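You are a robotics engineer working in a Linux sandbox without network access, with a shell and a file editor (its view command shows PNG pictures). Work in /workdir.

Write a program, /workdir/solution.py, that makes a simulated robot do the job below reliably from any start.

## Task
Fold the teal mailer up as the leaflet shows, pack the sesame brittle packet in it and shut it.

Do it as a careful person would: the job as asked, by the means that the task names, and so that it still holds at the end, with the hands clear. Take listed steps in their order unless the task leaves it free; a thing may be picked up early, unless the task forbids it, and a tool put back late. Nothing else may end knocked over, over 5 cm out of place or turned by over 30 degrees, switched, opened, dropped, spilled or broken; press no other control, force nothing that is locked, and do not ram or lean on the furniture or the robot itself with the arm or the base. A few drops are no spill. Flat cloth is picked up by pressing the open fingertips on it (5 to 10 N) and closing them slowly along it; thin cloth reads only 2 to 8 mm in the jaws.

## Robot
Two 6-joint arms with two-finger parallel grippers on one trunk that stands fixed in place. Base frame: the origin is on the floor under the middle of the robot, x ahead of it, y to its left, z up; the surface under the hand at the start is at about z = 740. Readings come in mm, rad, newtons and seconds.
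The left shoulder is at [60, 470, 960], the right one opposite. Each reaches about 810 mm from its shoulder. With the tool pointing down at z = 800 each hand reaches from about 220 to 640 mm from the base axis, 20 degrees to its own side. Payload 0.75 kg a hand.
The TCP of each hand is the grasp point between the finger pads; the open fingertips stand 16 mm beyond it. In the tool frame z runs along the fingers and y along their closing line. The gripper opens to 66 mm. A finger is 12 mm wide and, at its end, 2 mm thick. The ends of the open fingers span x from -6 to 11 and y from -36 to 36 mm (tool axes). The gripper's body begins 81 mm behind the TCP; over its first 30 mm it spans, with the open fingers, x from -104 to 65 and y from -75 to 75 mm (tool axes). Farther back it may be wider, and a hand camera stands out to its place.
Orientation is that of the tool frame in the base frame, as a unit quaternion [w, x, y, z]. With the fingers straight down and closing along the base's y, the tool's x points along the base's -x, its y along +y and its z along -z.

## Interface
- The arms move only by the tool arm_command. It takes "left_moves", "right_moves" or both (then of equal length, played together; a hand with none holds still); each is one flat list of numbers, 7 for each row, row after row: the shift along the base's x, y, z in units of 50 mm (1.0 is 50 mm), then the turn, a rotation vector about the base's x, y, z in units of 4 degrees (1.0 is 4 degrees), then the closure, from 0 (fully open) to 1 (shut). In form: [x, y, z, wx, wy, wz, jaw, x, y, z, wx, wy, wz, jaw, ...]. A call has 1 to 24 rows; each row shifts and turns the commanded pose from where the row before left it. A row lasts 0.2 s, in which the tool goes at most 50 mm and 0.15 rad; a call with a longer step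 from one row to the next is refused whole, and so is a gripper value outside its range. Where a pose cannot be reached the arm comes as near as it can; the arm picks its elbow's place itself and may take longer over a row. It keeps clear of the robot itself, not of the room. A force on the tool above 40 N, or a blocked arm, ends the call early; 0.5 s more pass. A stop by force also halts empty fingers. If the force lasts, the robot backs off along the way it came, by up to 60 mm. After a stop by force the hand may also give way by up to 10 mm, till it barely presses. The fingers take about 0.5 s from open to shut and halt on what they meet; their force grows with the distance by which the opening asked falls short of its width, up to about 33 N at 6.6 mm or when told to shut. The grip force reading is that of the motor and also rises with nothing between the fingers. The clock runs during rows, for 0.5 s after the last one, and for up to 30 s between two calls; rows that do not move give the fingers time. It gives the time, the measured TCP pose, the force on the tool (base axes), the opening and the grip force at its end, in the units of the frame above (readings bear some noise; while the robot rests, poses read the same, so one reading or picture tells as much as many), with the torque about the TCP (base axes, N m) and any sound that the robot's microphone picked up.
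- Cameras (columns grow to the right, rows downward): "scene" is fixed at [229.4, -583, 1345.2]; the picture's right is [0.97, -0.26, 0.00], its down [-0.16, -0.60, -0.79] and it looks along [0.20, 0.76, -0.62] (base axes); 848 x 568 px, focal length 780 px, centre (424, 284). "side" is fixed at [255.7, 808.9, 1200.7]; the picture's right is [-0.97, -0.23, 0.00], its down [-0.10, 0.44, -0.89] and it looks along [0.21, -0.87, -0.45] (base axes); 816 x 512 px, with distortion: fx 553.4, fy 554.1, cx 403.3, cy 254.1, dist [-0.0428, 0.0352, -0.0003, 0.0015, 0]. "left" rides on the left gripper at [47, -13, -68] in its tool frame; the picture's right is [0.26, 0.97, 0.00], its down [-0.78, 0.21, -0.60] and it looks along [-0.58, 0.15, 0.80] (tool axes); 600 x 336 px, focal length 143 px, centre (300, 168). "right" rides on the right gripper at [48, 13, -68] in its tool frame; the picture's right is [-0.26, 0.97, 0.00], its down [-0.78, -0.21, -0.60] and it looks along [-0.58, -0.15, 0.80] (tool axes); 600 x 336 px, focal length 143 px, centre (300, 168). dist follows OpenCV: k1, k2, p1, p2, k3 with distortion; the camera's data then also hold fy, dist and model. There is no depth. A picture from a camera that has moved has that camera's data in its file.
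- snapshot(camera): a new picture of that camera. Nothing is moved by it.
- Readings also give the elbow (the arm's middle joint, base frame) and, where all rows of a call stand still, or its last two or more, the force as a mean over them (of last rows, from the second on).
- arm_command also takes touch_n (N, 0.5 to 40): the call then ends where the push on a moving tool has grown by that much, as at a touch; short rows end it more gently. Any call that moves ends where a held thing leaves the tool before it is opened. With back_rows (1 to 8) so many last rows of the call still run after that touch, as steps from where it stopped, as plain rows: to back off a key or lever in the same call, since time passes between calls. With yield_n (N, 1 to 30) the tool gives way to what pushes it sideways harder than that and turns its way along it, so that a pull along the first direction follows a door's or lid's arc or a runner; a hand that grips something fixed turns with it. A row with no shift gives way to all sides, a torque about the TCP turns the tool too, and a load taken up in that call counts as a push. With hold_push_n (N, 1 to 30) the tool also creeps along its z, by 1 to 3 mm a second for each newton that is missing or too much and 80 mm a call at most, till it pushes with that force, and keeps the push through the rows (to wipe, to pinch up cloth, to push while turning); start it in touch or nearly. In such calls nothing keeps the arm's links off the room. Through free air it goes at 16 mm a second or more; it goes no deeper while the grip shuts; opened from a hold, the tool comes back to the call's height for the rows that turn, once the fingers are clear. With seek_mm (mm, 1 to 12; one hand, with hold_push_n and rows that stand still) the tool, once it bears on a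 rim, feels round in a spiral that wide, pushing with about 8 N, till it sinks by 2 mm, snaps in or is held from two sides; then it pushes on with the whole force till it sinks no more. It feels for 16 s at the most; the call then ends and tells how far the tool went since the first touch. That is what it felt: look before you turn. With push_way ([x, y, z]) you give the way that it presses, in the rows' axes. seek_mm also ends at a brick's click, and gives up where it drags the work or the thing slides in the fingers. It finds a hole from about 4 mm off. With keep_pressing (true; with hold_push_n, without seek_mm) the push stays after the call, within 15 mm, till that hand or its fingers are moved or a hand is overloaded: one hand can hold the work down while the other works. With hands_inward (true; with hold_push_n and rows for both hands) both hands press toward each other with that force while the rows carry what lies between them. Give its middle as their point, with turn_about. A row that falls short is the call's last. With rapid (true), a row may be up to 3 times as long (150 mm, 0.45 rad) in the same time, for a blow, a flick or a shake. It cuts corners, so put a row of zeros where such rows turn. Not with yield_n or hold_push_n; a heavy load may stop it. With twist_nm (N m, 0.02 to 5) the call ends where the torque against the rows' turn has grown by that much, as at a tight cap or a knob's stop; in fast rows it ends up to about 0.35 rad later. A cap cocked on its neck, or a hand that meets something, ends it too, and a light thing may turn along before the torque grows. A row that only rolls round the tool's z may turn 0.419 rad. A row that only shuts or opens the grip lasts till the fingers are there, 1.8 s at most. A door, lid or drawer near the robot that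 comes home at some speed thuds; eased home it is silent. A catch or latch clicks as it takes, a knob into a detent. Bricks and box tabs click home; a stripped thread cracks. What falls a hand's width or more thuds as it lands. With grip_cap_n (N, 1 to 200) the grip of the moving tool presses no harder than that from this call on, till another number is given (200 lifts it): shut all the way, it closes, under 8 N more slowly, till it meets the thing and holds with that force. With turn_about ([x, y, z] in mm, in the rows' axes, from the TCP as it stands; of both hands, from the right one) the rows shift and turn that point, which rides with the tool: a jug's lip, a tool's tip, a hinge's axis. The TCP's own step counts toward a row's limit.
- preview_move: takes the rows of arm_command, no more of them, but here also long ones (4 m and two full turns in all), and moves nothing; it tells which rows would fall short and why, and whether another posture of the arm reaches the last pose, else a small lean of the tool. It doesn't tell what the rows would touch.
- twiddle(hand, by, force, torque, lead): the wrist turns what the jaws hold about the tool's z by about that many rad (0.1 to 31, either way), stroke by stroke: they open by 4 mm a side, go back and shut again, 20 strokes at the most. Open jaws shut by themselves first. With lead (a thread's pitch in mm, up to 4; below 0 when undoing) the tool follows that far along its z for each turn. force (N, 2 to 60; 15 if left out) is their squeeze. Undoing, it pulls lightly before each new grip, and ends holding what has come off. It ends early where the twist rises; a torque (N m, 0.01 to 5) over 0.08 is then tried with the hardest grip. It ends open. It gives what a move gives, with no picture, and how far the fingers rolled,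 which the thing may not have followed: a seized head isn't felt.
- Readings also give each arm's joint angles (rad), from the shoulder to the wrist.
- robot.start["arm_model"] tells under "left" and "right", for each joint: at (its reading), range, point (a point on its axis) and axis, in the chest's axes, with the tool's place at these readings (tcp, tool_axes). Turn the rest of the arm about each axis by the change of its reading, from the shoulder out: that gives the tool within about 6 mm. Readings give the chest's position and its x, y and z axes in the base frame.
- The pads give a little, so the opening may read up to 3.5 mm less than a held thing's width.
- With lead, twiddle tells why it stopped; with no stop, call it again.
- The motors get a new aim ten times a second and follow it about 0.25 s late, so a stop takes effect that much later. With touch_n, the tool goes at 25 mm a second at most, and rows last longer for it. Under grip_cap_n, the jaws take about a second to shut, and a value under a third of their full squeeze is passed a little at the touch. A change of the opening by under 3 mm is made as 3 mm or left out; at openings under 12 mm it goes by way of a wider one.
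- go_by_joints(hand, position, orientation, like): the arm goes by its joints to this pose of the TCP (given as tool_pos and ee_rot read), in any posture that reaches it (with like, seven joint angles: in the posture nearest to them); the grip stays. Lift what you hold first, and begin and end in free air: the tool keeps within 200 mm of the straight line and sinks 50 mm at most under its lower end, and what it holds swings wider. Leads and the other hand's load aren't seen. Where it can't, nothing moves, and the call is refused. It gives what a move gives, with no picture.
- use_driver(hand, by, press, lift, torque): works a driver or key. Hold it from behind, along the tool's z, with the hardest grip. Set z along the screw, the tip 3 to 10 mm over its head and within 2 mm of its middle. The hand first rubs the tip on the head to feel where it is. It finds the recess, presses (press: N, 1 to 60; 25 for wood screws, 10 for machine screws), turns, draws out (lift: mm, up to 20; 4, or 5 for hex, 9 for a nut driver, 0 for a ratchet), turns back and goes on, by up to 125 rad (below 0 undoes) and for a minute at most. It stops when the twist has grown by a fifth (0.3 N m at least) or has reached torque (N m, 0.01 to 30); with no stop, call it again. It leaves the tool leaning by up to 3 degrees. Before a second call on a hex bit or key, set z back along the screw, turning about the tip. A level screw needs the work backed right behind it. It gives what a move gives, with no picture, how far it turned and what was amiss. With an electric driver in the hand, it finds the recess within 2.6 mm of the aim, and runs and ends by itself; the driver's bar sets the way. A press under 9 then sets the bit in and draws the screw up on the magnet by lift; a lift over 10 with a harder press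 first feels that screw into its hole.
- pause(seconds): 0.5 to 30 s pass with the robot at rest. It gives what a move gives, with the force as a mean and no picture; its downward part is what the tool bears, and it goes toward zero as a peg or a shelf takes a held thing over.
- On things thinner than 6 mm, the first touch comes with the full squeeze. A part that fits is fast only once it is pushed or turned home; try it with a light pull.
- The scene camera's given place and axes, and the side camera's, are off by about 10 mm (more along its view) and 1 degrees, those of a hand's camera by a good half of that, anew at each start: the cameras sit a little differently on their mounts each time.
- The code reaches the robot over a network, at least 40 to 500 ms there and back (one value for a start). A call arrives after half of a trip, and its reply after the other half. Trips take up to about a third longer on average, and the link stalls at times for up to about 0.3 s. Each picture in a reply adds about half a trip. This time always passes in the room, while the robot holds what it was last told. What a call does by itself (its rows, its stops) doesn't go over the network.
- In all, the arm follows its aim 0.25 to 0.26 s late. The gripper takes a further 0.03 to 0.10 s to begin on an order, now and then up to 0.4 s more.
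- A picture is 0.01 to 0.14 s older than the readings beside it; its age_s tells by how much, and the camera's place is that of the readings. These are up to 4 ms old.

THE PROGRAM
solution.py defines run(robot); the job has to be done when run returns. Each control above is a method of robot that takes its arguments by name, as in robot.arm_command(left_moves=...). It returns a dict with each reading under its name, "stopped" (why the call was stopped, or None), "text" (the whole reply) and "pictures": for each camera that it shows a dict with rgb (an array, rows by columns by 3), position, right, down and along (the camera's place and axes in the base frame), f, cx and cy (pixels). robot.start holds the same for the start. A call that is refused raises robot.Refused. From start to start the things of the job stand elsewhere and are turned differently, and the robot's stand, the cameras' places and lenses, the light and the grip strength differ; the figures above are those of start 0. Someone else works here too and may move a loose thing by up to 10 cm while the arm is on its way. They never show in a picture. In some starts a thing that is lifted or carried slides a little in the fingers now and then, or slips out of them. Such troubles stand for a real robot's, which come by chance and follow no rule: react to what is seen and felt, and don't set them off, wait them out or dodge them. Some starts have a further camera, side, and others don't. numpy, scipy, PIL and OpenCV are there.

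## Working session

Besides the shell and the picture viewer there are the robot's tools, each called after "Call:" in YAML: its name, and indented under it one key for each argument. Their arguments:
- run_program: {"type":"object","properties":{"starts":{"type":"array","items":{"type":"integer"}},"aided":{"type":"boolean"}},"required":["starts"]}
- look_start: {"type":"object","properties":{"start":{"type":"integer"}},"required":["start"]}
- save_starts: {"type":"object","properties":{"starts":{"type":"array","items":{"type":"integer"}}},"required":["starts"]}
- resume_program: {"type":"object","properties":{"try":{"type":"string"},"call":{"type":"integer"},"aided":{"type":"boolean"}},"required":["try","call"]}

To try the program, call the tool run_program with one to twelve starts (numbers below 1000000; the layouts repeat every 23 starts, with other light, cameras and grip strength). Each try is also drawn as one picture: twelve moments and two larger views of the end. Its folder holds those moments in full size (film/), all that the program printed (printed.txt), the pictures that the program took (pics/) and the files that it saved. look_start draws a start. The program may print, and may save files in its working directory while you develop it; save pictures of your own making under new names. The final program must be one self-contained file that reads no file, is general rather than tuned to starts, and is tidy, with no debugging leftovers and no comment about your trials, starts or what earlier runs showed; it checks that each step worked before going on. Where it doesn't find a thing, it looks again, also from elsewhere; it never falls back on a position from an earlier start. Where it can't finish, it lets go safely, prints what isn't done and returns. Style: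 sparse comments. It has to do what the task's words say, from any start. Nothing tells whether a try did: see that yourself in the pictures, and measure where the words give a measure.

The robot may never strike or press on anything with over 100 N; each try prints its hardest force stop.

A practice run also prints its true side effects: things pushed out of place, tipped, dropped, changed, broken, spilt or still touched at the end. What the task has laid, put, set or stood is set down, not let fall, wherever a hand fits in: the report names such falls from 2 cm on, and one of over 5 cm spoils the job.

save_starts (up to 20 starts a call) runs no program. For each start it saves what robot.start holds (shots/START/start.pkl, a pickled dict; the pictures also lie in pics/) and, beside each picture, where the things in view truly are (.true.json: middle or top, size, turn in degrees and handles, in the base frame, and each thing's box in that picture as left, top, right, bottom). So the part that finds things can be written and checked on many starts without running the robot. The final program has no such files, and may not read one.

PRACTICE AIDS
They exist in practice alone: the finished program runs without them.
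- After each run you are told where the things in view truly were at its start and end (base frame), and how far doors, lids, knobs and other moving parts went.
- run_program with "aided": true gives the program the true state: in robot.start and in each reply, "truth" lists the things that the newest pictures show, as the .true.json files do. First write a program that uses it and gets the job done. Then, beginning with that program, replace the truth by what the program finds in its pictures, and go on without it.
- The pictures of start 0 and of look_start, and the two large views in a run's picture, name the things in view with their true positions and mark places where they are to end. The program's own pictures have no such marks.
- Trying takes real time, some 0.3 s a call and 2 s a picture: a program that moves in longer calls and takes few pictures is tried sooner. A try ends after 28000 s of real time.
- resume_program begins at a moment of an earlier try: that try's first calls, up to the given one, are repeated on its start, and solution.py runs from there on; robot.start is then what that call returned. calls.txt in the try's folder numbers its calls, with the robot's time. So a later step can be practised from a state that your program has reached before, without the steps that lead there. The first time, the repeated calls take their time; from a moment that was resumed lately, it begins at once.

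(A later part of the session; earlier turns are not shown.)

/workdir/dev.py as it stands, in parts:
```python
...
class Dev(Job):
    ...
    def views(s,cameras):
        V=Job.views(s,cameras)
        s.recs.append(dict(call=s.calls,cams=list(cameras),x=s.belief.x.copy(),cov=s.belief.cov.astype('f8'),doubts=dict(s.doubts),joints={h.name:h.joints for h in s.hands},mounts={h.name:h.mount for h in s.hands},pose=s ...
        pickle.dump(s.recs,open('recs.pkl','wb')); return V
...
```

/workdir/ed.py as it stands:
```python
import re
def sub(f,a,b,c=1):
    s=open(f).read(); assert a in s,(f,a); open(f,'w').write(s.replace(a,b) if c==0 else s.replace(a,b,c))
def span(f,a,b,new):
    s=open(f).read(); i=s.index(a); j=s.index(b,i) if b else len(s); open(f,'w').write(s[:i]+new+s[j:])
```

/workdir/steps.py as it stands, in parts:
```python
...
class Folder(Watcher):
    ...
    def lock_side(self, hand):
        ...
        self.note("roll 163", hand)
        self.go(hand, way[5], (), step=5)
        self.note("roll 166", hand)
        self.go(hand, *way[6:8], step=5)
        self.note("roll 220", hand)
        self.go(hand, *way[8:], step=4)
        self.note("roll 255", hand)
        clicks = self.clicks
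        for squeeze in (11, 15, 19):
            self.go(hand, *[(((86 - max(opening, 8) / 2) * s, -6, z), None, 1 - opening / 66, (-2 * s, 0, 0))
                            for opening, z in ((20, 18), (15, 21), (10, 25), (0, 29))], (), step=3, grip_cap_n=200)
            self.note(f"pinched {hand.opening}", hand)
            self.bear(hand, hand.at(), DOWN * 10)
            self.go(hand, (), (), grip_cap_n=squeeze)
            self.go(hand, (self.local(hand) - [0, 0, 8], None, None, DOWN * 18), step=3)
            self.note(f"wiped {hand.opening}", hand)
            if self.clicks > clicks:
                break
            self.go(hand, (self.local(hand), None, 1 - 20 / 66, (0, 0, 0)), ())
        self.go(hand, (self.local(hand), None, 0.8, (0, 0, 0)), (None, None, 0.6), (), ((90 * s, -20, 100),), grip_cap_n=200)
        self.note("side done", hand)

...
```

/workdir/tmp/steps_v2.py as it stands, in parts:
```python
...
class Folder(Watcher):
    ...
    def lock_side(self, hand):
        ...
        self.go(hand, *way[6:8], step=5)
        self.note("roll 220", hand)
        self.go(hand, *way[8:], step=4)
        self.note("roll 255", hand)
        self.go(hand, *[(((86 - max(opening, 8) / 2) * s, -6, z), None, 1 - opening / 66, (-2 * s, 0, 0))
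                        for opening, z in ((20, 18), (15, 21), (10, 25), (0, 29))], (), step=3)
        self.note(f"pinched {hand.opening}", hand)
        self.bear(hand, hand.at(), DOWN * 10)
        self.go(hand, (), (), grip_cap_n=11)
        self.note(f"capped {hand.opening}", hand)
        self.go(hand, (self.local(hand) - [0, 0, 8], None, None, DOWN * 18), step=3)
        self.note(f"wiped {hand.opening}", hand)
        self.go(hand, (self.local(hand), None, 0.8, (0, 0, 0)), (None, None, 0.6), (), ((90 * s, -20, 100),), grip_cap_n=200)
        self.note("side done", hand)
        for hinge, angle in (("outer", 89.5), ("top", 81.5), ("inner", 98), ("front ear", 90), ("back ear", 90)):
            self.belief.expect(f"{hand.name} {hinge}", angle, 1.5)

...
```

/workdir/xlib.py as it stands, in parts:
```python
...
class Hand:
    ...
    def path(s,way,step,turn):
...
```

Call:
resume_program:
  try: "062_start1"
  call: 279
  aided: true

```text
start 1: the program ran to its end; ended at 755 s after 143 calls; force stops 0; side effects: gift mailer front is still touched; picture: runs/064_start1/film.png
truly, at the start (base frame, mm): teal mailer middle [298.0, 219.0, 741.0], turned -79.0 degrees; sesame brittle packet middle [437.0, -50.0, 753.0], turned 79.0 degrees; teal mailer inside top [302.0, 220.0, 743.0], turned -79.0 degrees; cartridge stopper middle [325.0, -635.0, 771.0], turned 90.0 degrees; water filter base middle [454.0, -490.0, 769.0], turned -90.0 degrees; spout stand middle [325.0, -675.0, 753.0], turned -90.0 degrees; teal mailer left back ear middle [355.0, 338.0, 741.0], turned to 0.0 degrees (shut 90.0, open 0.0); rubber seal middle [325.0, -350.0, 746.0], turned 90.0 degrees; teal mailer left lid wing middle [438.0, 342.0, 741.0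], turned to 0.0 degrees (shut 90.0, open 0.0); teal mailer left outer wall middle [276.0, 329.0, 741.0], turned to -0.0 degrees (shut 90.0, open 0.0); teal mailer left wall top middle [271.0, 359.0, 741.0], turned to 0.0 degrees (shut 90.0, open 0.0); teal mailer back wall middle [377.0, 234.0, 741.0], turned to -0.0 degrees (shut 90.0, open 0.0); teal mailer left inner wall middle [265.0, 387.0, 741.0], turned to 0.0 degrees (shut 90.0, open 0.0); holder bar middle [385.0, 471.0, 750.0], turned -180.0 degrees; leaflet middle [704.0, -490.0, 873.0], turned -90.0 degrees; teal mailer lid middle [455.0, 250.0, 741.0], turned to -0.0 degrees (shut 90.0, open 0.0)
truly, at the end (base frame, mm): teal mailer middle [373.0, 71.0, 742.0], turned -86.0 degrees; sesame brittle packet middle [561.0, -143.0, 753.0], turned 45.0 degrees; teal mailer inside top [377.0, 71.0, 743.0], turned -86.0 degrees; teal mailer right front ear middle [349.0, -13.0, 766.0], turned to 91.7 degrees (shut 90.0, open 0.0); teal mailer front wall middle [319.0, 67.0, 768.0], turned to 91.0 degrees (shut 90.0, open 0.0); teal mailer left inner wall middle [366.0, 165.0, 799.0], turned to 73.2 degrees (shut 90.0, open 0.0); teal mailer left wall top middle [364.0, 189.0, 787.0], turned to 34.9 degrees (shut 90.0, open 0.0); teal mailer left front ear middle [337.0, 151.0, 766.0], turned to 88.9 degrees (shut 90.0, open 0.0); teal mailer right back ear middle [410.0, -10.0, 767.0], turned to 87.5 degrees (shut 90.0, open 0.0); teal mailer left outer wall middle [366.0, 173.0, 763.0], turned to 52.1 degrees (shut 90.0, open 0.0); teal mailer right outer wall middle [381.0, -42.0, 742.0], turned to 0.8 degrees (shut 90.0, open 0.0); teal mailer left back ear middle [398.0, 156.0, 767.0], turned to 87.3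 degrees (shut 90.0, open 0.0); teal mailer left lid wing middle [450.0, 170.0, 840.0], turned to -0.0 degrees (shut 90.0, open 0.0); teal mailer back wall middle [428.0, 75.0, 768.0], turned to 88.1 degrees (shut 90.0, open 0.0); teal mailer right wall top middle [383.0, -71.0, 742.0], turned to 0.7 degrees (shut 90.0, open 0.0); teal mailer lid middle [456.0, 77.0, 839.0], turned to -29.6 degrees (shut 90.0, open 0.0)
truly, parts that move: teal mailer left back ear turns from 90 (shut) to 0 (open) degrees: 0 at the start, -71.5 to 150.9 on the way, 87.3 at the end; teal mailer left lid wing turns from 90 (shut) to 0 (open) degrees: 0 at the start, 0 to 0.1 on the way, -0 at the end; teal mailer left outer wall turns from 90 (shut) to 0 (open) degrees: -0 at the start, -0 to 90.5 on the way, 52.1 at the end; teal mailer left wall top turns from 90 (shut) to 0 (open) degrees: 0 at the start, -0.1 to 65.2 on the way, 34.9 at the end; teal mailer back wall turns from 90 (shut) to 0 (open) degrees: -0 at the start, -0.5 to 160.2 on the way, 88.1 at the end; teal mailer left inner wall turns from 90 (shut) to 0 (open) degrees: 0 at the start, -0.1 to 122.1 on the way, 73.2 at the end; teal mailer lid turns from 90 (shut) to 0 (open) degrees: -0 at the start, -60.7 to 18.6 on the way, -29.6 at the end; teal mailer front wall turns from 90 (shut) to 0 (open) degrees: 0 at the start, 0 to 138.8 on the way, 91 at the end
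```

```bash
cd /workdir; ./lg 105 1 " look " | head -50
```

```text
#### 064_start1
== 279 the left side wall locked try 0 cpu 0 [ 183. -159.]
281 roll 163 o-=81 B=91 F=90 [-63.9  -5.   50.3] F [-8 -6  3] max 10 16
282 roll 166 be-=90 o-=90 F=92 tilt 3 [-65.1  -6.5  50.5] F [-4  1 -8] max 9 17
283 roll 220 o-=86 t-=48 i-=96 F=90 [-70.1  -7.4  21.5] F [-8 -4  4] max 10 17
  > 284 ['stopped in row 6 (left hand): the held thing left the tool; the commanded pose is now the measu
287 roll 255 o-=90 t-=54 i-=114 [-76.   -2.3  16.3] F [-7  0  6] max 9 21
288 pinched 8.1 t-=58 i-=121 tilt 1 [-82.5  -8.6  21.3] F [ 11   7 -14] max 19 19
291 wiped 9.2 t-=62 i-=118 [-83.6 -11.1   7.3] F [ 7  5 14] max 16 18
293 pinched 8.1 t-=58 i-=122 F=92 tilt 3 [-84.2  -9.5  18.5] F [ 10   7 -17] max 20 19
296 wiped 8.5 t-=61 i-=119 [-84.4 -10.   13.6] F [-2 -1 30] max 30 15
298 pinched 8.1 t-=58 i-=122 tilt 3 [-85.6 -10.7  18.4] F [ 10   9 -18] max 22 19
301 wiped 8.9 t-=61 i-=119 [-85.7 -10.8  12.8] F [-1  2 31] max 31 15
303 side done be-=87 o-=52 t-=35 i-=72 [-88.8 -21.6 101.6] F [ 0  0 -6] max 5 17
307 doubt ['left top', 'left inner']   0.87/315 @ 376 68 -88 err -3 2 0 !t-50 !i-58
307 inspect   0.87/315 @ 376 68 -88 err -3 2 0 !t-50 !i-58
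== 307 the left side wall locked try 1 cpu 6 [ 183. -159.]
309 roll 163 o-=82 [-64.   -5.6  51.9] F [-7 -4  4] max 9 16
310 roll 166 be-=90 o-=90 tilt 2 [-65.3  -6.6  52.7] F [-5  0 -7] max 8 17
311 roll 220 o-=88 t-=46 i-=100 [-71.   -6.8  21.6] F [-10  -4   6] max 12 16
  > 312 ['stopped in row 6 (left hand): the held thing left the tool; the commanded pose is now the measu
315 roll 255 o-=90 t-=52 i-=115 [-75.9  -4.   16.5] F [-12  -6   6] max 14 19
316 pinched 8.1 t-=58 i-=122 tilt 2 [-83.3 -10.1  20.4] F [ 11   7 -17] max 20 17
319 wiped 9.2 t-=61 i-=118 [-83.9 -13.6   7.3] F [ 5  3 14] max 15 15
321 pinched 8.1 t-=58 i-=122 tilt 3 [-84.3  -9.4  20.7] F [ 10   6 -16] max 19 17
324 wiped 8.9 t-=61 i-=119 [-83.9  -9.8  16.4] F [ 1  3 27] max 27 14
326 pinched 8.1 t-=58 i-=122 tilt 2 [-84.   -9.8  20.1] F [  9   6 -15] max 18 16
329 wiped 8.5 t-=61 i-=118 [-84.  -10.1  16.4] F [ 0  0 30] max 29 15
331 side done be-=87 o-=52 t-=35 i-=73 [-88.5 -22.6 101.3] F [-1  0 -7] max 6 16
335 doubt ['left top', 'left inner']   0.87/306 @ 375 70 -88 err -3 3 0 !t-51 !i-58
335 inspect   0.87/306 @ 375 70 -88 err -3 3 0 !t-51 !i-58
== 335 the left side wall locked try 2 cpu 12 [ 183. -159.]
337 roll 163 o-=79 [-64.4  -6.6  51.1] F [-8 -5  3] max 10 15
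338 roll 166 be-=90 o-=90 tilt 2 [-65.   -8.3  51.6] F [-4  1 -8] max 8 15
339 roll 220 o-=86 t-=46 i-=98 [-69.9  -8.5  21.4] F [-7 -3  3] max 8 15
  > 340 ['stopped in row 6 (left hand): the held thing left the tool; the commanded pose is now the measu
343 roll 255 o-=90 t-=53 i-=115 [-75.7  -4.3  16.3] F [-12  -6   5] max 14 17
  > 344 ['stopped in row 6 (left hand): the held thing left the tool; the commanded pose is now the measu
347 pinched 8.1 t-=58 i-=121 tilt 1 [-81.6  -8.8  22.4] F [10  7 -9] max 15 17
350 wiped 9.2 t-=63 i-=117 [-82.2 -11.    8.5] F [ 7  4 15] max 16 15
352 pinched 8.1 t-=58 i-=122 tilt 2 [-83.1 -11.2  19.4] F [ 12   7 -18] max 23 18
355 wiped 8.9 t-=61 i-=118 [-83.2 -12.9   9.7] F [ 0  2 24] max 24 15
357 pinched 8.1 t-=58 i-=122 tilt 3 [-83.7 -10.8  19.3] F [ 11   8 -17] max 22 17
360 wiped 8.5 t-=61 i-=119 [-84.  -12.5  15. ] F [ 0  2 30] max 30 14
362 side done be-=87 o-=52 t-=35 i-=73 [-88.5 -23.2 100.7] F [-1  0 -5] max 5 15
366 doubt ['left top', 'left inner']   0.88/309 @ 373 71 -87 err -3 2 0 !t-51 !i-58
366 inspect   0.88/309 @ 373 71 -87 err -3 2 0 !t-51 !i-58
== 366 the left side wall locked try 3 cpu 18 [ 183. -159.]
368 roll 163 o-=82 [-63.6  -5.8  49.8] F [-8 -5  4] max 10 15
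369 roll 166 be-=90 o-=90 B=89 tilt 2 [-64.9  -8.6  51.4] F [-4  0 -8] max 8 16
```

```bash
cd /workdir && python3 - <<'E'
import sys; sys.path.insert(0,'/workdir')
from ed import *
sub('steps.py',"for squeeze in (11, 15, 19):","for _ in range(2):")
sub('steps.py',"grip_cap_n=squeeze","grip_cap_n=11")
E
./sol ""; ./dd 7 | head -3
```

```text
7 (237, -160) dry ok 306
   drag:594 Rq5=15 | drag:598 Rq5=13
```

Call:
run_program:
  starts: [116,119,120,121,123,130,137,115,128,134,135,124]
  aided: true

```text
start 116: the program ran to its end; ended at 814 s after 516 calls; force stops 0; side effects: none; picture: runs/065_start116/film.png
truly, at the start (base frame, mm): teal mailer middle [298.0, 219.0, 741.0], turned -79.0 degrees; sesame brittle packet middle [437.0, -50.0, 753.0], turned 79.0 degrees; teal mailer inside top [302.0, 220.0, 743.0], turned -79.0 degrees; cartridge stopper middle [325.0, -635.0, 771.0], turned 90.0 degrees; water filter base middle [454.0, -490.0, 769.0], turned -90.0 degrees; spout stand middle [325.0, -675.0, 753.0], turned -90.0 degrees; teal mailer left back ear middle [355.0, 338.0, 741.0], turned to 0.0 degrees (shut 90.0, open 0.0); teal mailer left lid wing middle [438.0, 342.0, 741.0], turned to 0.0 degrees (shut 90.0, open 0.0); teal mailer left outer wall middle [276.0, 329.0, 741.0], turned to -0.0 degrees (shut 90.0, open 0.0); teal mailer left wall top middle [271.0, 359.0, 741.0], turned to 0.0 degrees (shut 90.0, open 0.0); teal mailer back wall middle [377.0, 234.0, 741.0], turned to -0.0 degrees (shut 90.0, open 0.0); holder bar middle [385.0, 471.0, 750.0], turned -180.0 degrees; teal mailer left inner wall middle [265.0, 387.0, 741.0], turned to 0.0 degrees (shut 90.0, open 0.0); teal mailer lid middle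 [455.0, 250.0, 741.0], turned to -0.0 degrees (shut 90.0, open 0.0); rubber seal middle [325.0, -350.0, 746.0], turned 90.0 degrees; holder bar middle [385.0, 523.0, 750.0], turned -180.0 degrees
truly, at the end (base frame, mm): teal mailer inside top [375.0, -30.0, 743.0], turned -15.0 degrees; teal mailer lid middle [374.0, -34.0, 792.0], turned to 91.5 degrees (shut 90.0, open 0.0); teal mailer front wall middle [360.0, -87.0, 768.0], turned to 89.4 degrees (shut 90.0, open 0.0); teal mailer tuck flap middle [361.0, -84.0, 767.0], turned to 88.0 degrees (shut 90.0, open 0.0); teal mailer right wall top middle [454.0, -55.0, 795.0], turned to 83.3 degrees (shut 90.0, open 0.0); teal mailer left wall top middle [294.0, -13.0, 795.0], turned to 81.6 degrees (shut 90.0, open 0.0); teal mailer left lid wing middle [303.0, -15.0, 773.0], turned to 91.6 degrees (shut 90.0, open 0.0); teal mailer left front ear middle [286.0, -43.0, 767.0], turned to 89.5 degrees (shut 90.0, open 0.0); teal mailer back wall middle [388.0, 18.0, 768.0], turned to 91.0 degrees (shut 90.0, open 0.0); teal mailer right inner wall middle [450.0, -54.0, 769.0], turned to 95.9 degrees (shut 90.0, open 0.0); teal mailer left inner wall middle [298.0, -14.0, 769.0], turned to 97.6 degrees (shut 90.0, open 0.0); teal mailer right outer wall middle [457.0, -56.0, 768.0], turned to 89.5 degrees (shut 90.0, open 0.0); teal mailer left outer wall middle [291.0, -12.0, 768.0], turned to 89.5 degrees (shut 90.0, open 0.0); carbon cartridge middle [395.0, -265.0, 776.0], turned 90.0 degrees; filter lever middle [286.0, -260.0, 749.0], turned -120.0 degrees; pleated sleeve middle [505.0, -300.0, 782.0], turned 90.0 degrees
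truly, parts that move: teal mailer left back ear turns from 90 (shut) to 0 (open) degrees: 0 at the start, -35.7 to 155.9 on the way, 89.5 at the end; teal mailer left lid wing turns from 90 (shut) to 0 (open) degrees: 0 at the start, 0 to 158.6 on the way, 91.6 at the end; teal mailer left outer wall turns from 90 (shut) to 0 (open) degrees: -0 at the start, -0 to 90.6 on the way, 89.5 at the end; teal mailer left wall top turns from 90 (shut) to 0 (open) degrees: 0 at the start, -0.1 to 94.4 on the way, 81.6 at the end; teal mailer back wall turns from 90 (shut) to 0 (open) degrees: -0 at the start, -0.2 to 150 on the way, 91 at the end; teal mailer left inner wall turns from 90 (shut) to 0 (open) degrees: 0 at the start, -0.1 to 108.9 on the way, 97.6 at the end; teal mailer lid turns from 90 (shut) to 0 (open) degrees: -0 at the start, -75.1 to 91.5 on the way, 91.5 at the end; teal mailer front wall turns from 90 (shut) to 0 (open) degrees: 0 at the start, 0 to 139.5 on the way, 89.4 at the end

start 119: the program ran to its end; ended at 874 s after 493 calls; force stops 0; side effects: none; picture: runs/065_start119/film.png
truly, at the start (base frame, mm): teal mailer middle [374.0, 102.0, 741.0], turned -125.0 degrees; sesame brittle packet middle [357.0, -127.0, 753.0], turned 17.0 degrees; teal mailer inside top [378.0, 100.0, 743.0], turned -125.0 degrees; teal mailer right inner wall middle [277.0, -39.0, 741.0], turned to 0.0 degrees (shut 90.0, open 0.0); teal mailer front wall middle [308.0, 148.0, 741.0], turned to 0.0 degrees (shut 90.0, open 0.0); teal mailer right wall top middle [293.0, -15.0, 741.0], turned to 0.0 degrees (shut 90.0, open 0.0); teal mailer right outer wall middle [310.0, 9.0, 741.0], turned to -0.0 degrees (shut 90.0,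 open 0.0); teal mailer right back ear middle [379.0, -30.0, 741.0], turned to 0.0 degrees (shut 90.0, open 0.0); teal mailer left front ear middle [369.0, 234.0, 741.0], turned to -0.0 degrees (shut 90.0, open 0.0); teal mailer right front ear middle [249.0, 60.0, 741.0], turned to -0.0 degrees (shut 90.0, open 0.0); teal mailer left outer wall middle [438.0, 195.0, 741.0], turned to -0.0 degrees (shut 90.0, open 0.0); teal mailer left wall top middle [455.0, 219.0, 741.0], turned to 0.0 degrees (shut 90.0, open 0.0); teal mailer back wall middle [441.0, 56.0, 741.0], turned to -0.0 degrees (shut 90.0, open 0.0); teal mailer right lid wing middle [453.0, -66.0, 741.0], turned to 0.0 degrees (shut 90.0, open 0.0); teal mailer left inner wall middle [472.0, 243.0, 741.0], turned to 0.0 degrees (shut 90.0, open 0.0); teal mailer left back ear middle [500.0, 144.0, 741.0], turned to 0.0 degrees (shut 90.0, open 0.0)
truly, at the end (base frame, mm): teal mailer middle [375.0, -27.0, 741.0], turned -17.0 degrees; teal mailer inside top [376.0, -23.0, 743.0], turned -17.0 degrees; teal mailer lid middle [375.0, -26.0, 792.0], turned to 91.5 degrees (shut 90.0, open 0.0); teal mailer front wall middle [359.0, -79.0, 768.0], turned to 89.4 degrees (shut 90.0, open 0.0); teal mailer tuck flap middle [360.0, -76.0, 767.0], turned to 88.0 degrees (shut 90.0, open 0.0); teal mailer right wall top middle [454.0, -50.0, 795.0], turned to 82.1 degrees (shut 90.0, open 0.0); teal mailer left wall top middle [296.0, -3.0, 795.0], turned to 82.8 degrees (shut 90.0, open 0.0); teal mailer right lid wing middle [446.0, -48.0, 773.0], turned to 90.6 degrees (shut 90.0, open 0.0); teal mailer left lid wing middle [304.0, -5.0, 773.0], turned to 90.4 degrees (shut 90.0, open 0.0); teal mailer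 right inner wall middle [450.0, -49.0, 769.0], turned to 97.1 degrees (shut 90.0, open 0.0); teal mailer back wall middle [390.0, 25.0, 768.0], turned to 91.0 degrees (shut 90.0, open 0.0); teal mailer left inner wall middle [299.0, -4.0, 769.0], turned to 96.4 degrees (shut 90.0, open 0.0); teal mailer right outer wall middle [457.0, -51.0, 768.0], turned to 89.5 degrees (shut 90.0, open 0.0); teal mailer left outer wall middle [292.0, -2.0, 768.0], turned to 89.5 degrees (shut 90.0, open 0.0); carbon cartridge middle [445.0, -315.0, 776.0], turned 90.0 degrees; filter lever middle [336.0, -310.0, 749.0], turned -120.0 degrees
truly, parts that move: teal mailer right inner wall turns from 90 (shut) to 0 (open) degrees: 0 at the start, 0 to 110.2 on the way, 97.1 at the end; teal mailer front wall turns from 90 (shut) to 0 (open) degrees: 0 at the start, 0 to 138.1 on the way, 89.4 at the end; teal mailer right wall top turns from 90 (shut) to 0 (open) degrees: 0 at the start, -0.2 to 99.3 on the way, 82.1 at the end; teal mailer right outer wall turns from 90 (shut) to 0 (open) degrees: -0 at the start, -0.2 to 90.5 on the way, 89.5 at the end; teal mailer right back ear turns from 90 (shut) to 0 (open) degrees: 0 at the start, -70.8 to 146.7 on the way, 89.5 at the end; teal mailer left front ear turns from 90 (shut) to 0 (open) degrees: -0 at the start, -7 to 155.1 on the way, 89.5 at the end; teal mailer right front ear turns from 90 (shut) to 0 (open) degrees: -0 at the start, -7 to 157.5 on the way, 89.5 at the end; teal mailer left outer wall turns from 90 (shut) to 0 (open) degrees: -0 at the start, -0 to 90.5 on the way, 89.5 at the end

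start 120: the program ran to its end; ended at 1003 s after 561 calls; force stops 0; side effects: none; picture: runs/065_start120/film.png
truly, at the start (base frame, mm): teal mailer middle [327.0, 259.0, 741.0], turned -131.0 degrees; sesame brittle packet middle [347.0, -37.0, 753.0], turned 8.0 degrees; teal mailer inside top [330.0, 257.0, 743.0], turned -131.0 degrees; teal mailer right back ear middle [318.0, 127.0, 741.0], turned to 0.0 degrees (shut 90.0, open 0.0); teal mailer right lid wing middle [388.0, 84.0, 741.0], turned to 0.0 degrees (shut 90.0, open 0.0); teal mailer right inner wall middle [215.0, 129.0, 741.0], turned to 0.0 degrees (shut 90.0, open 0.0); teal mailer right wall top middle [234.0, 151.0, 741.0], turned to 0.0 degrees (shut 90.0, open 0.0); teal mailer right outer wall middle [254.0, 174.0, 741.0], turned to -0.0 degrees (shut 90.0, open 0.0); filter lever middle [286.0, -210.0, 749.0], turned -120.0 degrees; teal mailer lid middle [448.0, 156.0, 741.0], turned to -0.0 degrees (shut 90.0, open 0.0); carbon cartridge middle [395.0, -215.0, 776.0], turned 90.0 degrees; teal mailer back wall middle [388.0, 207.0, 741.0], turned to -0.0 degrees (shut 90.0, open 0.0); teal mailer tuck flap middle [505.0, 107.0, 741.0], turned to -0.0 degrees (shut 90.0, open 0.0); holder bar middle [385.0, 521.0, 750.0], turned -180.0 degrees; teal mailer right front ear middle [198.0, 230.0, 741.0], turned to -0.0 degrees (shut 90.0, open 0.0); teal mailer left inner wall middle [438.0, 390.0, 741.0], turned to 0.0 degrees (shut 90.0, open 0.0)
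truly, at the end (base frame, mm): teal mailer middle [374.0, -4.0, 741.0], turned -15.0 degrees; teal mailer inside top [375.0, -1.0, 743.0], turned -15.0 degrees; teal mailer lid middle [374.0, -4.0, 792.0], turned to 91.5 degrees (shut 90.0, open 0.0); teal mailer front wall middle [360.0, -57.0, 768.0], turned to 89.4 degrees (shut 90.0, open 0.0); teal mailer tuck flap middle [361.0, -54.0, 767.0], turned to 88.0 degrees (shut 90.0, open 0.0); teal mailer right wall top middle [454.0, -25.0, 795.0], turned to 83.1 degrees (shut 90.0, open 0.0); teal mailer left wall top middle [294.0, 16.0, 795.0], turned to 80.2 degrees (shut 90.0, open 0.0); teal mailer back wall middle [387.0, 47.0, 768.0], turned to 91.0 degrees (shut 90.0, open 0.0); teal mailer left front ear middle [286.0, -13.0, 767.0], turned to 89.5 degrees (shut 90.0, open 0.0); teal mailer left lid wing middle [302.0, 15.0, 773.0], turned to 91.3 degrees (shut 90.0, open 0.0); teal mailer right inner wall middle [450.0, -24.0, 769.0], turned to 96.1 degrees (shut 90.0, open 0.0); teal mailer left inner wall middle [297.0, 15.0, 770.0], turned to 98.9 degrees (shut 90.0, open 0.0); teal mailer right outer wall middle [457.0, -26.0, 768.0], turned to 89.5 degrees (shut 90.0, open 0.0); teal mailer left outer wall middle [290.0, 17.0, 768.0], turned to 89.6 degrees (shut 90.0, open 0.0); carbon cartridge middle [395.0, -215.0, 776.0], turned 90.0 degrees; filter lever middle [286.0, -210.0, 749.0], turned -120.0 degrees
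truly, parts that move: teal mailer right back ear turns from 90 (shut) to 0 (open) degrees: 0 at the start, -24.1 to 151.7 on the way, 89.5 at the end; teal mailer right lid wing turns from 90 (shut) to 0 (open) degrees: 0 at the start, 0 to 157.9 on the way, 91.7 at the end; teal mailer right inner wall turns from 90 (shut) to 0 (open) degrees: 0 at the start, 0 to 107.8 on the way, 96.1 at the end; teal mailer right wall top turns from 90 (shut) to 0 (open) degrees: 0 at the start, -0.2 to 99.3 on the way, 83.1 at the end; teal mailer right outer wall turns from 90 (shut) to 0 (open) degrees: -0 at the start, -0.8 to 90.5 on the way, 89.5 at the end; teal mailer lid turns from 90 (shut) to 0 (open) degrees: -0 at the start, -73.7 to 91.5 on the way, 91.5 at the end; teal mailer back wall turns from 90 (shut) to 0 (open) degrees: -0 at the start, -0.2 to 146.4 on the way, 91 at the end; teal mailer tuck flap turns from 90 (shut) to 0 (open) degrees: -0 at the start, -4.3 to 117.7 on the way, 88 at the end

start 121: the program ran to its end; ended at 913 s after 484 calls; force stops 0; side effects: none; picture: runs/065_start121/film.png
truly, at the start (base frame, mm): teal mailer middle [319.0, 191.0, 741.0], turned -83.0 degrees; sesame brittle packet middle [436.0, -4.0, 753.0], turned -103.0 degrees; teal mailer inside top [323.0, 192.0, 743.0], turned -83.0 degrees; teal mailer left back ear middle [384.0, 307.0, 741.0], turned to 0.0 degrees (shut 90.0, open 0.0); teal mailer left lid wing middle [466.0, 305.0, 741.0], turned to 0.0 degrees (shut 90.0, open 0.0); teal mailer right inner wall middle [341.0, 21.0, 741.0], turned to 0.0 degrees (shut 90.0, open 0.0); teal mailer left inner wall middle [297.0, 362.0, 741.0], turned to 0.0 degrees (shut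 90.0, open 0.0); teal mailer left wall top middle [301.0, 333.0, 741.0], turned to 0.0 degrees (shut 90.0, open 0.0); teal mailer right wall top middle [337.0, 50.0, 741.0], turned to 0.0 degrees (shut 90.0, open 0.0); teal mailer right front ear middle [254.0, 76.0, 741.0], turned to -0.0 degrees (shut 90.0, open 0.0); holder bar middle [385.0, 521.0, 750.0], turned -180.0 degrees; teal mailer left outer wall middle [304.0, 303.0, 741.0], turned to -0.0 degrees (shut 90.0, open 0.0); teal mailer right outer wall middle [333.0, 80.0, 741.0], turned to -0.0 degrees (shut 90.0, open 0.0); teal mailer right back ear middle [411.0, 97.0, 741.0], turned to 0.0 degrees (shut 90.0, open 0.0); teal mailer back wall middle [399.0, 202.0, 741.0], turned to -0.0 degrees (shut 90.0, open 0.0); holder bar middle [385.0, 573.0, 750.0], turned -180.0 degrees
truly, at the end (base frame, mm): teal mailer middle [367.0, -3.0, 741.0], turned -16.0 degrees; teal mailer inside top [368.0, 1.0, 743.0], turned -16.0 degrees; teal mailer lid middle [367.0, -2.0, 792.0], turned to 91.5 degrees (shut 90.0, open 0.0); teal mailer front wall middle [352.0, -55.0, 768.0], turned to 89.4 degrees (shut 90.0, open 0.0); teal mailer tuck flap middle [353.0, -52.0, 767.0], turned to 88.0 degrees (shut 90.0, open 0.0); teal mailer right wall top middle [446.0, -26.0, 795.0], turned to 82.1 degrees (shut 90.0, open 0.0); teal mailer left wall top middle [288.0, 20.0, 795.0], turned to 80.1 degrees (shut 90.0, open 0.0); teal mailer back wall middle [382.0, 48.0, 768.0], turned to 91.0 degrees (shut 90.0, open 0.0); teal mailer left lid wing middle [296.0, 18.0, 773.0], turned to 90.8 degrees (shut 90.0, open 0.0); teal mailer left front ear middle [279.0, -10.0, 767.0], turned to 89.5 degrees (shut 90.0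, open 0.0); teal mailer right inner wall middle [443.0, -25.0, 769.0], turned to 97.0 degrees (shut 90.0, open 0.0); teal mailer left inner wall middle [291.0, 19.0, 770.0], turned to 99.0 degrees (shut 90.0, open 0.0); teal mailer right outer wall middle [450.0, -27.0, 768.0], turned to 89.5 degrees (shut 90.0, open 0.0); teal mailer left outer wall middle [284.0, 21.0, 768.0], turned to 89.6 degrees (shut 90.0, open 0.0); carbon cartridge middle [395.0, -215.0, 776.0], turned 90.0 degrees; filter lever middle [286.0, -210.0, 749.0], turned -120.0 degrees
truly, parts that move: teal mailer left back ear turns from 90 (shut) to 0 (open) degrees: 0 at the start, -30.1 to 154.3 on the way, 89.5 at the end; teal mailer left lid wing turns from 90 (shut) to 0 (open) degrees: 0 at the start, 0 to 156.6 on the way, 90.8 at the end; teal mailer right inner wall turns from 90 (shut) to 0 (open) degrees: 0 at the start, -0.2 to 103.4 on the way, 97 at the end; teal mailer left inner wall turns from 90 (shut) to 0 (open) degrees: 0 at the start, 0 to 108.9 on the way, 99 at the end; teal mailer left wall top turns from 90 (shut) to 0 (open) degrees: 0 at the start, -0.1 to 90.6 on the way, 80.1 at the end; teal mailer right wall top turns from 90 (shut) to 0 (open) degrees: 0 at the start, -0.4 to 99.4 on the way, 82.1 at the end; teal mailer right front ear turns from 90 (shut) to 0 (open) degrees: -0 at the start, -5.5 to 154.7 on the way, 89.5 at the end; teal mailer left outer wall turns from 90 (shut) to 0 (open) degrees: -0 at the start, -0.4 to 90.5 on the way, 89.6 at the end

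start 123: the program ran to its end; ended at 981 s after 488 calls; force stops 0; side effects: none; picture: runs/065_start123/film.png
truly, at the start (base frame, mm): teal mailer middle [406.0, 178.0, 741.0], turned -14.0 degrees; sesame brittle packet middle [336.0, -45.0, 753.0], turned 126.0 degrees; teal mailer inside top [407.0, 182.0, 743.0], turned -14.0 degrees; holder bar middle [385.0, 471.0, 750.0], turned -180.0 degrees; teal mailer tuck flap middle [463.0, 405.0, 741.0], turned to -0.0 degrees (shut 90.0, open 0.0); teal mailer lid middle [445.0, 332.0, 741.0], turned to -0.0 degrees (shut 90.0, open 0.0); teal mailer left lid wing middle [354.0, 356.0, 741.0], turned to 0.0 degrees (shut 90.0, open 0.0); holder bar middle [385.0, 523.0, 750.0], turned -180.0 degrees; teal mailer back wall middle [426.0, 256.0, 741.0], turned to -0.0 degrees (shut 90.0, open 0.0); teal mailer right lid wing middle [536.0, 311.0, 741.0], turned to 0.0 degrees (shut 90.0, open 0.0); teal mailer left back ear middle [323.0, 280.0, 741.0], turned to 0.0 degrees (shut 90.0, open 0.0); teal mailer left front ear middle [284.0, 127.0, 741.0], turned to -0.0 degrees (shut 90.0, open 0.0); teal mailer front wall middle [386.0, 100.0, 741.0], turned to 0.0 degrees (shut 90.0, open 0.0); teal mailer right back ear middle [528.0, 229.0, 741.0], turned to 0.0 degrees (shut 90.0, open 0.0); teal mailer left outer wall middle [297.0, 205.0, 741.0], turned to -0.0 degrees (shut 90.0, open 0.0); teal mailer left wall top middle [268.0, 213.0, 741.0], turned to 0.0 degrees (shut 90.0, open 0.0)
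truly, at the end (base frame, mm): teal mailer middle [366.0, -33.0, 741.0], turned -13.0 degrees; teal mailer inside top [367.0, -29.0, 743.0], turned -13.0 degrees; teal mailer lid middle [366.0, -32.0, 792.0], turned to 91.5 degrees (shut 90.0, open 0.0); teal mailer front wall middle [354.0, -86.0, 768.0], turned to 89.4 degrees (shut 90.0, open 0.0); teal mailer tuck flap middle [355.0, -83.0, 767.0], turned to 88.0 degrees (shut 90.0, open 0.0); teal mailer right wall top middle [447.0, -51.0, 795.0], turned to 81.7 degrees (shut 90.0, open 0.0); teal mailer left wall top middle [285.0, -15.0, 795.0], turned to 81.4 degrees (shut 90.0, open 0.0); teal mailer right lid wing middle [438.0, -49.0, 773.0], turned to 91.4 degrees (shut 90.0, open 0.0); teal mailer right front ear middle [440.0, -81.0, 767.0], turned to 89.5 degrees (shut 90.0, open 0.0); teal mailer right inner wall middle [443.0, -50.0, 769.0], turned to 97.4 degrees (shut 90.0, open 0.0); teal mailer left lid wing middle [294.0, -16.0, 773.0], turned to 92.0 degrees (shut 90.0, open 0.0); teal mailer left front ear middle [279.0, -45.0, 767.0], turned to 89.5 degrees (shut 90.0, open 0.0); teal mailer back wall middle [378.0, 20.0, 768.0], turned to 91.0 degrees (shut 90.0, open 0.0); teal mailer right outer wall middle [450.0, -52.0, 768.0], turned to 89.5 degrees (shut 90.0, open 0.0); teal mailer left inner wall middle [289.0, -15.0, 770.0], turned to 97.7 degrees (shut 90.0, open 0.0); teal mailer left outer wall middle [282.0, -14.0, 768.0], turned to 89.5 degrees (shut 90.0, open 0.0)
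truly, parts that move: teal mailer tuck flap turns from 90 (shut) to 0 (open) degrees: -0 at the start, -4.6 to 126.4 on the way, 88 at the end; teal mailer lid turns from 90 (shut) to 0 (open) degrees: -0 at the start, -75.3 to 91.5 on the way, 91.5 at the end; teal mailer left lid wing turns from 90 (shut) to 0 (open) degrees: 0 at the start, 0 to 158.1 on the way, 92 at the end; teal mailer back wall turns from 90 (shut) to 0 (open) degrees: -0 at the start, -0.7 to 160.4 on the way, 91 at the end; teal mailer right lid wing turns from 90 (shut) to 0 (open) degrees: 0 at the start, 0 to 156.9 on the way, 91.4 at the end; teal mailer left back ear turns from 90 (shut) to 0 (open) degrees: 0 at the start, -72.3 to 153.4 on the way, 89.5 at the end; teal mailer left front ear turns from 90 (shut) to 0 (open) degrees: -0 at the start, -8.3 to 154.8 on the way, 89.5 at the end; teal mailer front wall turns from 90 (shut) to 0 (open) degrees: 0 at the start, 0 to 138.7 on the way, 89.4 at the end

start 130: the program ran to its end; ended at 746 s after 437 calls; force stops 0; side effects: none; picture: runs/065_start130/film.png
truly, at the start (base frame, mm): teal mailer middle [475.0, 142.0, 741.0], turned 4.0 degrees; sesame brittle packet middle [563.0, -51.0, 753.0], turned -132.0 degrees; teal mailer inside top [474.0, 146.0, 743.0], turned 4.0 degrees; teal mailer tuck flap middle [457.0, 376.0, 741.0], turned to -0.0 degrees (shut 90.0, open 0.0); teal mailer lid middle [463.0, 301.0, 741.0], turned to -0.0 degrees (shut 90.0, open 0.0); teal mailer left lid wing middle [369.0, 295.0, 741.0], turned to 0.0 degrees (shut 90.0, open 0.0); teal mailer back wall middle [469.0, 222.0, 741.0], turned to -0.0 degrees (shut 90.0, open 0.0); teal mailer left back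 ear middle [363.0, 213.0, 741.0], turned to 0.0 degrees (shut 90.0, open 0.0); holder bar middle [485.0, 471.0, 750.0], turned -180.0 degrees; teal mailer right lid wing middle [556.0, 309.0, 741.0], turned to 0.0 degrees (shut 90.0, open 0.0); holder bar middle [485.0, 523.0, 750.0], turned -180.0 degrees; teal mailer right back ear middle [574.0, 229.0, 741.0], turned to 0.0 degrees (shut 90.0, open 0.0); filter lever middle [386.0, -260.0, 749.0], turned -120.0 degrees; teal mailer left outer wall middle [363.0, 133.0, 741.0], turned to -0.0 degrees (shut 90.0, open 0.0); teal mailer left front ear middle [375.0, 55.0, 741.0], turned to -0.0 degrees (shut 90.0, open 0.0); teal mailer left wall top middle [333.0, 131.0, 741.0], turned to -0.0 degrees (shut 90.0, open 0.0)
truly, at the end (base frame, mm): teal mailer middle [373.0, -10.0, 741.0], turned -14.0 degrees; sesame brittle packet middle [551.0, -109.0, 753.0], turned -143.0 degrees; teal mailer inside top [374.0, -6.0, 743.0], turned -14.0 degrees; teal mailer tuck flap middle [402.0, 109.0, 892.0], turned to 57.4 degrees (shut 90.0, open 0.0); teal mailer left lid wing middle [320.0, 83.0, 846.0], turned to 92.7 degrees (shut 90.0, open 0.0); filter lever middle [386.0, -260.0, 749.0], turned -120.0 degrees; teal mailer lid middle [395.0, 78.0, 832.0], turned to -43.9 degrees (shut 90.0, open 0.0); carbon cartridge middle [495.0, -265.0, 776.0], turned 90.0 degrees; teal mailer front wall middle [361.0, -63.0, 768.0], turned to 89.8 degrees (shut 90.0, open 0.0); rubber seal middle [425.0, -350.0, 746.0], turned 90.0 degrees; teal mailer right lid wing middle [464.0, 48.0, 846.0], turned to 91.7 degrees (shut 90.0, open 0.0); teal mailer right wall top middle [454.0, -30.0, 795.0], turned to 81.6 degrees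 (shut 90.0, open 0.0); teal mailer left wall top middle [293.0, 10.0, 795.0], turned to 81.4 degrees (shut 90.0, open 0.0); teal mailer right inner wall middle [450.0, -29.0, 769.0], turned to 97.6 degrees (shut 90.0, open 0.0); teal mailer right outer wall middle [457.0, -30.0, 768.0], turned to 89.5 degrees (shut 90.0, open 0.0); teal mailer left inner wall middle [297.0, 9.0, 770.0], turned to 97.7 degrees (shut 90.0, open 0.0)
truly, parts that move: teal mailer tuck flap turns from 90 (shut) to 0 (open) degrees: -0 at the start, -4.4 to 101.6 on the way, 57.4 at the end; teal mailer lid turns from 90 (shut) to 0 (open) degrees: -0 at the start, -77.7 to 22.9 on the way, -43.9 at the end; teal mailer left lid wing turns from 90 (shut) to 0 (open) degrees: 0 at the start, 0 to 159.8 on the way, 92.7 at the end; teal mailer back wall turns from 90 (shut) to 0 (open) degrees: -0 at the start, -0.4 to 161.6 on the way, 89.5 at the end; teal mailer left back ear turns from 90 (shut) to 0 (open) degrees: 0 at the start, -75.8 to 151.9 on the way, 89.5 at the end; teal mailer right lid wing turns from 90 (shut) to 0 (open) degrees: 0 at the start, 0 to 161.3 on the way, 91.7 at the end; teal mailer right back ear turns from 90 (shut) to 0 (open) degrees: 0 at the start, -75.8 to 150.7 on the way, 89.5 at the end; teal mailer left outer wall turns from 90 (shut) to 0 (open) degrees: -0 at the start, -0 to 90.5 on the way, 89.5 at the end

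start 137: the program ran to its end; ended at 297 s after 214 calls; force stops 0; side effects: none; picture: runs/065_start137/film.png
truly, at the start (base frame, mm): teal mailer middle [309.0, 197.0, 741.0], turned -66.0 degrees; sesame brittle packet middle [512.0, 37.0, 753.0], turned 0.0 degrees; teal mailer inside top [313.0, 198.0, 743.0], turned -66.0 degrees; cartridge stopper middle [325.0, -585.0, 771.0], turned 90.0 degrees; spout stand middle [325.0, -625.0, 753.0], turned -90.0 degrees; water filter base middle [454.0, -440.0, 769.0], turned -90.0 degrees; upper tier middle [475.0, -850.0, 756.0], turned -180.0 degrees; holder bar middle [385.0, 521.0, 750.0], turned -180.0 degrees; divider middle [315.0, -879.0, 770.0], turned -180.0 degrees; leaflet middle [704.0, -440.0, 873.0], turned -90.0 degrees; teal mailer left lid wing middle [417.0, 348.0, 741.0], turned to 0.0 degrees (shut 90.0, open 0.0); rubber seal middle [325.0, -300.0, 746.0], turned 90.0 degrees; holder bar middle [385.0, 573.0, 750.0], turned -180.0 degrees; teal mailer left back ear middle [338.0, 326.0, 741.0], turned to 0.0 degrees (shut 90.0, open 0.0); divider rack middle [315.0, -900.0, 751.0], turned -90.0 degrees; teal mailer left inner wall middle [239.0, 353.0, 741.0], turned to 0.0 degrees (shut 90.0, open 0.0)
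truly, at the end (base frame, mm): teal mailer middle [309.0, 197.0, 741.0], turned -66.0 degrees; sesame brittle packet middle [512.0, 37.0, 753.0], turned 0.0 degrees; teal mailer inside top [313.0, 198.0, 743.0], turned -66.0 degrees; teal mailer right inner wall middle [379.0, 40.0, 741.0], turned to 0.0 degrees (shut 90.0, open 0.0); teal mailer right wall top middle [367.0, 67.0, 741.0], turned to 0.0 degrees (shut 90.0, open 0.0); teal mailer right back ear middle [424.0, 132.0, 741.0], turned to 0.0 degrees (shut 90.0, open 0.0); teal mailer right outer wall middle [355.0, 94.0, 741.0], turned to -0.0 degrees (shut 90.0, open 0.0); teal mailer right lid wing middle [494.0, 177.0, 741.0], turned to 0.0 degrees (shut 90.0, open 0.0); teal mailer right front ear middle [280.0, 68.0, 741.0], turned to -0.0 degrees (shut 90.0, open 0.0); teal mailer back wall middle [382.0, 230.0, 741.0], turned to -0.0 degrees (shut 90.0, open 0.0); carbon cartridge middle [395.0, -215.0, 776.0], turned 90.0 degrees; teal mailer lid middle [454.0, 262.0, 741.0], turned to -0.0 degrees (shut 90.0, open 0.0); teal mailer left back ear middle [338.0, 326.0, 741.0], turned to 0.0 degrees (shut 90.0, open 0.0); teal mailer left outer wall middle [263.0, 299.0, 741.0], turned to -0.0 degrees (shut 90.0, open 0.0); teal mailer left wall top middle [251.0, 327.0, 741.0], turned to 0.0 degrees (shut 90.0, open 0.0); teal mailer left lid wing middle [417.0, 348.0, 741.0], turned to 0.0 degrees (shut 90.0, open 0.0)
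truly, parts that move: teal mailer left lid wing turns from 90 (shut) to 0 (open) degrees: 0 at the start, 0 to 0 on the way, 0 at the end; teal mailer left back ear turns from 90 (shut) to 0 (open) degrees: 0 at the start, 0 to 0 on the way, 0 at the end; teal mailer left inner wall turns from 90 (shut) to 0 (open) degrees: 0 at the start, 0 to 0 on the way, 0 at the end; teal mailer back wall turns from 90 (shut) to 0 (open) degrees: -0 at the start, -0 to -0 on the way, -0 at the end; teal mailer left outer wall turns from 90 (shut) to 0 (open) degrees: -0 at the start, -0 to -0 on the way, -0 at the end; teal mailer left wall top turns from 90 (shut) to 0 (open) degrees: 0 at the start, 0 to 0 on the way, 0 at the end; teal mailer lid turns from 90 (shut) to 0 (open) degrees: -0 at the start, -0 to -0 on the way, -0 at the end; teal mailer left front ear turns from 90 (shut) to 0 (open) degrees: -0 at the start, -0 to -0 on the way, -0 at the end

start 115: the program ran to its end; ended at 757 s after 488 calls; force stops 0; side effects: none; picture: runs/065_start115/film.png
truly, at the start (base frame, mm): teal mailer middle [397.0, 117.0, 741.0], turned -4.0 degrees; sesame brittle packet middle [501.0, -177.0, 753.0], turned 75.0 degrees; teal mailer inside top [397.0, 121.0, 743.0], turned -4.0 degrees; teal mailer tuck flap middle [415.0, 351.0, 741.0], turned to -0.0 degrees (shut 90.0, open 0.0); teal mailer right lid wing middle [502.0, 270.0, 741.0], turned to 0.0 degrees (shut 90.0, open 0.0); teal mailer lid middle [409.0, 276.0, 741.0], turned to -0.0 degrees (shut 90.0, open 0.0); holder bar middle [435.0, 421.0, 750.0], turned -180.0 degrees; holder bar middle [435.0, 473.0, 750.0], turned -180.0 degrees; teal mailer right back ear middle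 [509.0, 188.0, 741.0], turned to 0.0 degrees (shut 90.0, open 0.0); teal mailer back wall middle [403.0, 198.0, 741.0], turned to -0.0 degrees (shut 90.0, open 0.0); teal mailer left lid wing middle [316.0, 284.0, 741.0], turned to 0.0 degrees (shut 90.0, open 0.0); teal mailer left back ear middle [297.0, 204.0, 741.0], turned to 0.0 degrees (shut 90.0, open 0.0); teal mailer right outer wall middle [509.0, 109.0, 741.0], turned to -0.0 degrees (shut 90.0, open 0.0); teal mailer front wall middle [391.0, 37.0, 741.0], turned to 0.0 degrees (shut 90.0, open 0.0); teal mailer right wall top middle [539.0, 107.0, 741.0], turned to 0.0 degrees (shut 90.0, open 0.0); teal mailer left front ear middle [285.0, 46.0, 741.0], turned to -0.0 degrees (shut 90.0, open 0.0)
truly, at the end (base frame, mm): teal mailer middle [364.0, -33.0, 741.0], turned -16.0 degrees; teal mailer inside top [365.0, -29.0, 743.0], turned -16.0 degrees; teal mailer lid middle [364.0, -32.0, 792.0], turned to 91.5 degrees (shut 90.0, open 0.0); teal mailer front wall middle [350.0, -85.0, 768.0], turned to 89.4 degrees (shut 90.0, open 0.0); teal mailer tuck flap middle [350.0, -82.0, 767.0], turned to 88.0 degrees (shut 90.0, open 0.0); teal mailer right wall top middle [444.0, -55.0, 795.0], turned to 82.3 degrees (shut 90.0, open 0.0); teal mailer left wall top middle [284.0, -10.0, 795.0], turned to 79.2 degrees (shut 90.0, open 0.0); teal mailer back wall middle [378.0, 19.0, 768.0], turned to 91.0 degrees (shut 90.0, open 0.0); teal mailer right lid wing middle [436.0, -52.0, 773.0], turned to 89.4 degrees (shut 90.0, open 0.0); teal mailer right inner wall middle [440.0, -54.0, 769.0], turned to 96.8 degrees (shut 90.0, open 0.0); teal mailer left lid wing middle [293.0, -12.0, 773.0], turned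 to 90.5 degrees (shut 90.0, open 0.0); teal mailer right outer wall middle [447.0, -56.0, 768.0], turned to 89.5 degrees (shut 90.0, open 0.0); teal mailer left inner wall middle [288.0, -12.0, 770.0], turned to 99.9 degrees (shut 90.0, open 0.0); teal mailer left outer wall middle [281.0, -10.0, 768.0], turned to 89.6 degrees (shut 90.0, open 0.0); filter lever middle [336.0, -310.0, 749.0], turned -120.0 degrees; carbon cartridge middle [445.0, -315.0, 776.0], turned 90.0 degrees
truly, parts that move: teal mailer tuck flap turns from 90 (shut) to 0 (open) degrees: -0 at the start, -3.9 to 117.5 on the way, 88 at the end; teal mailer right lid wing turns from 90 (shut) to 0 (open) degrees: 0 at the start, 0 to 155.9 on the way, 89.4 at the end; teal mailer lid turns from 90 (shut) to 0 (open) degrees: -0 at the start, -77.1 to 91.5 on the way, 91.5 at the end; teal mailer right back ear turns from 90 (shut) to 0 (open) degrees: 0 at the start, -27.8 to 152.1 on the way, 89.5 at the end; teal mailer back wall turns from 90 (shut) to 0 (open) degrees: -0 at the start, -0.1 to 148.1 on the way, 91 at the end; teal mailer left lid wing turns from 90 (shut) to 0 (open) degrees: 0 at the start, 0 to 157 on the way, 90.5 at the end; teal mailer left back ear turns from 90 (shut) to 0 (open) degrees: 0 at the start, -27.8 to 152.9 on the way, 89.5 at the end; teal mailer right outer wall turns from 90 (shut) to 0 (open) degrees: -0 at the start, -0.2 to 90.5 on the way, 89.5 at the end

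start 128: the program ran to its end; ended at 756 s after 474 calls; force stops 0; side effects: none; picture: runs/065_start128/film.png
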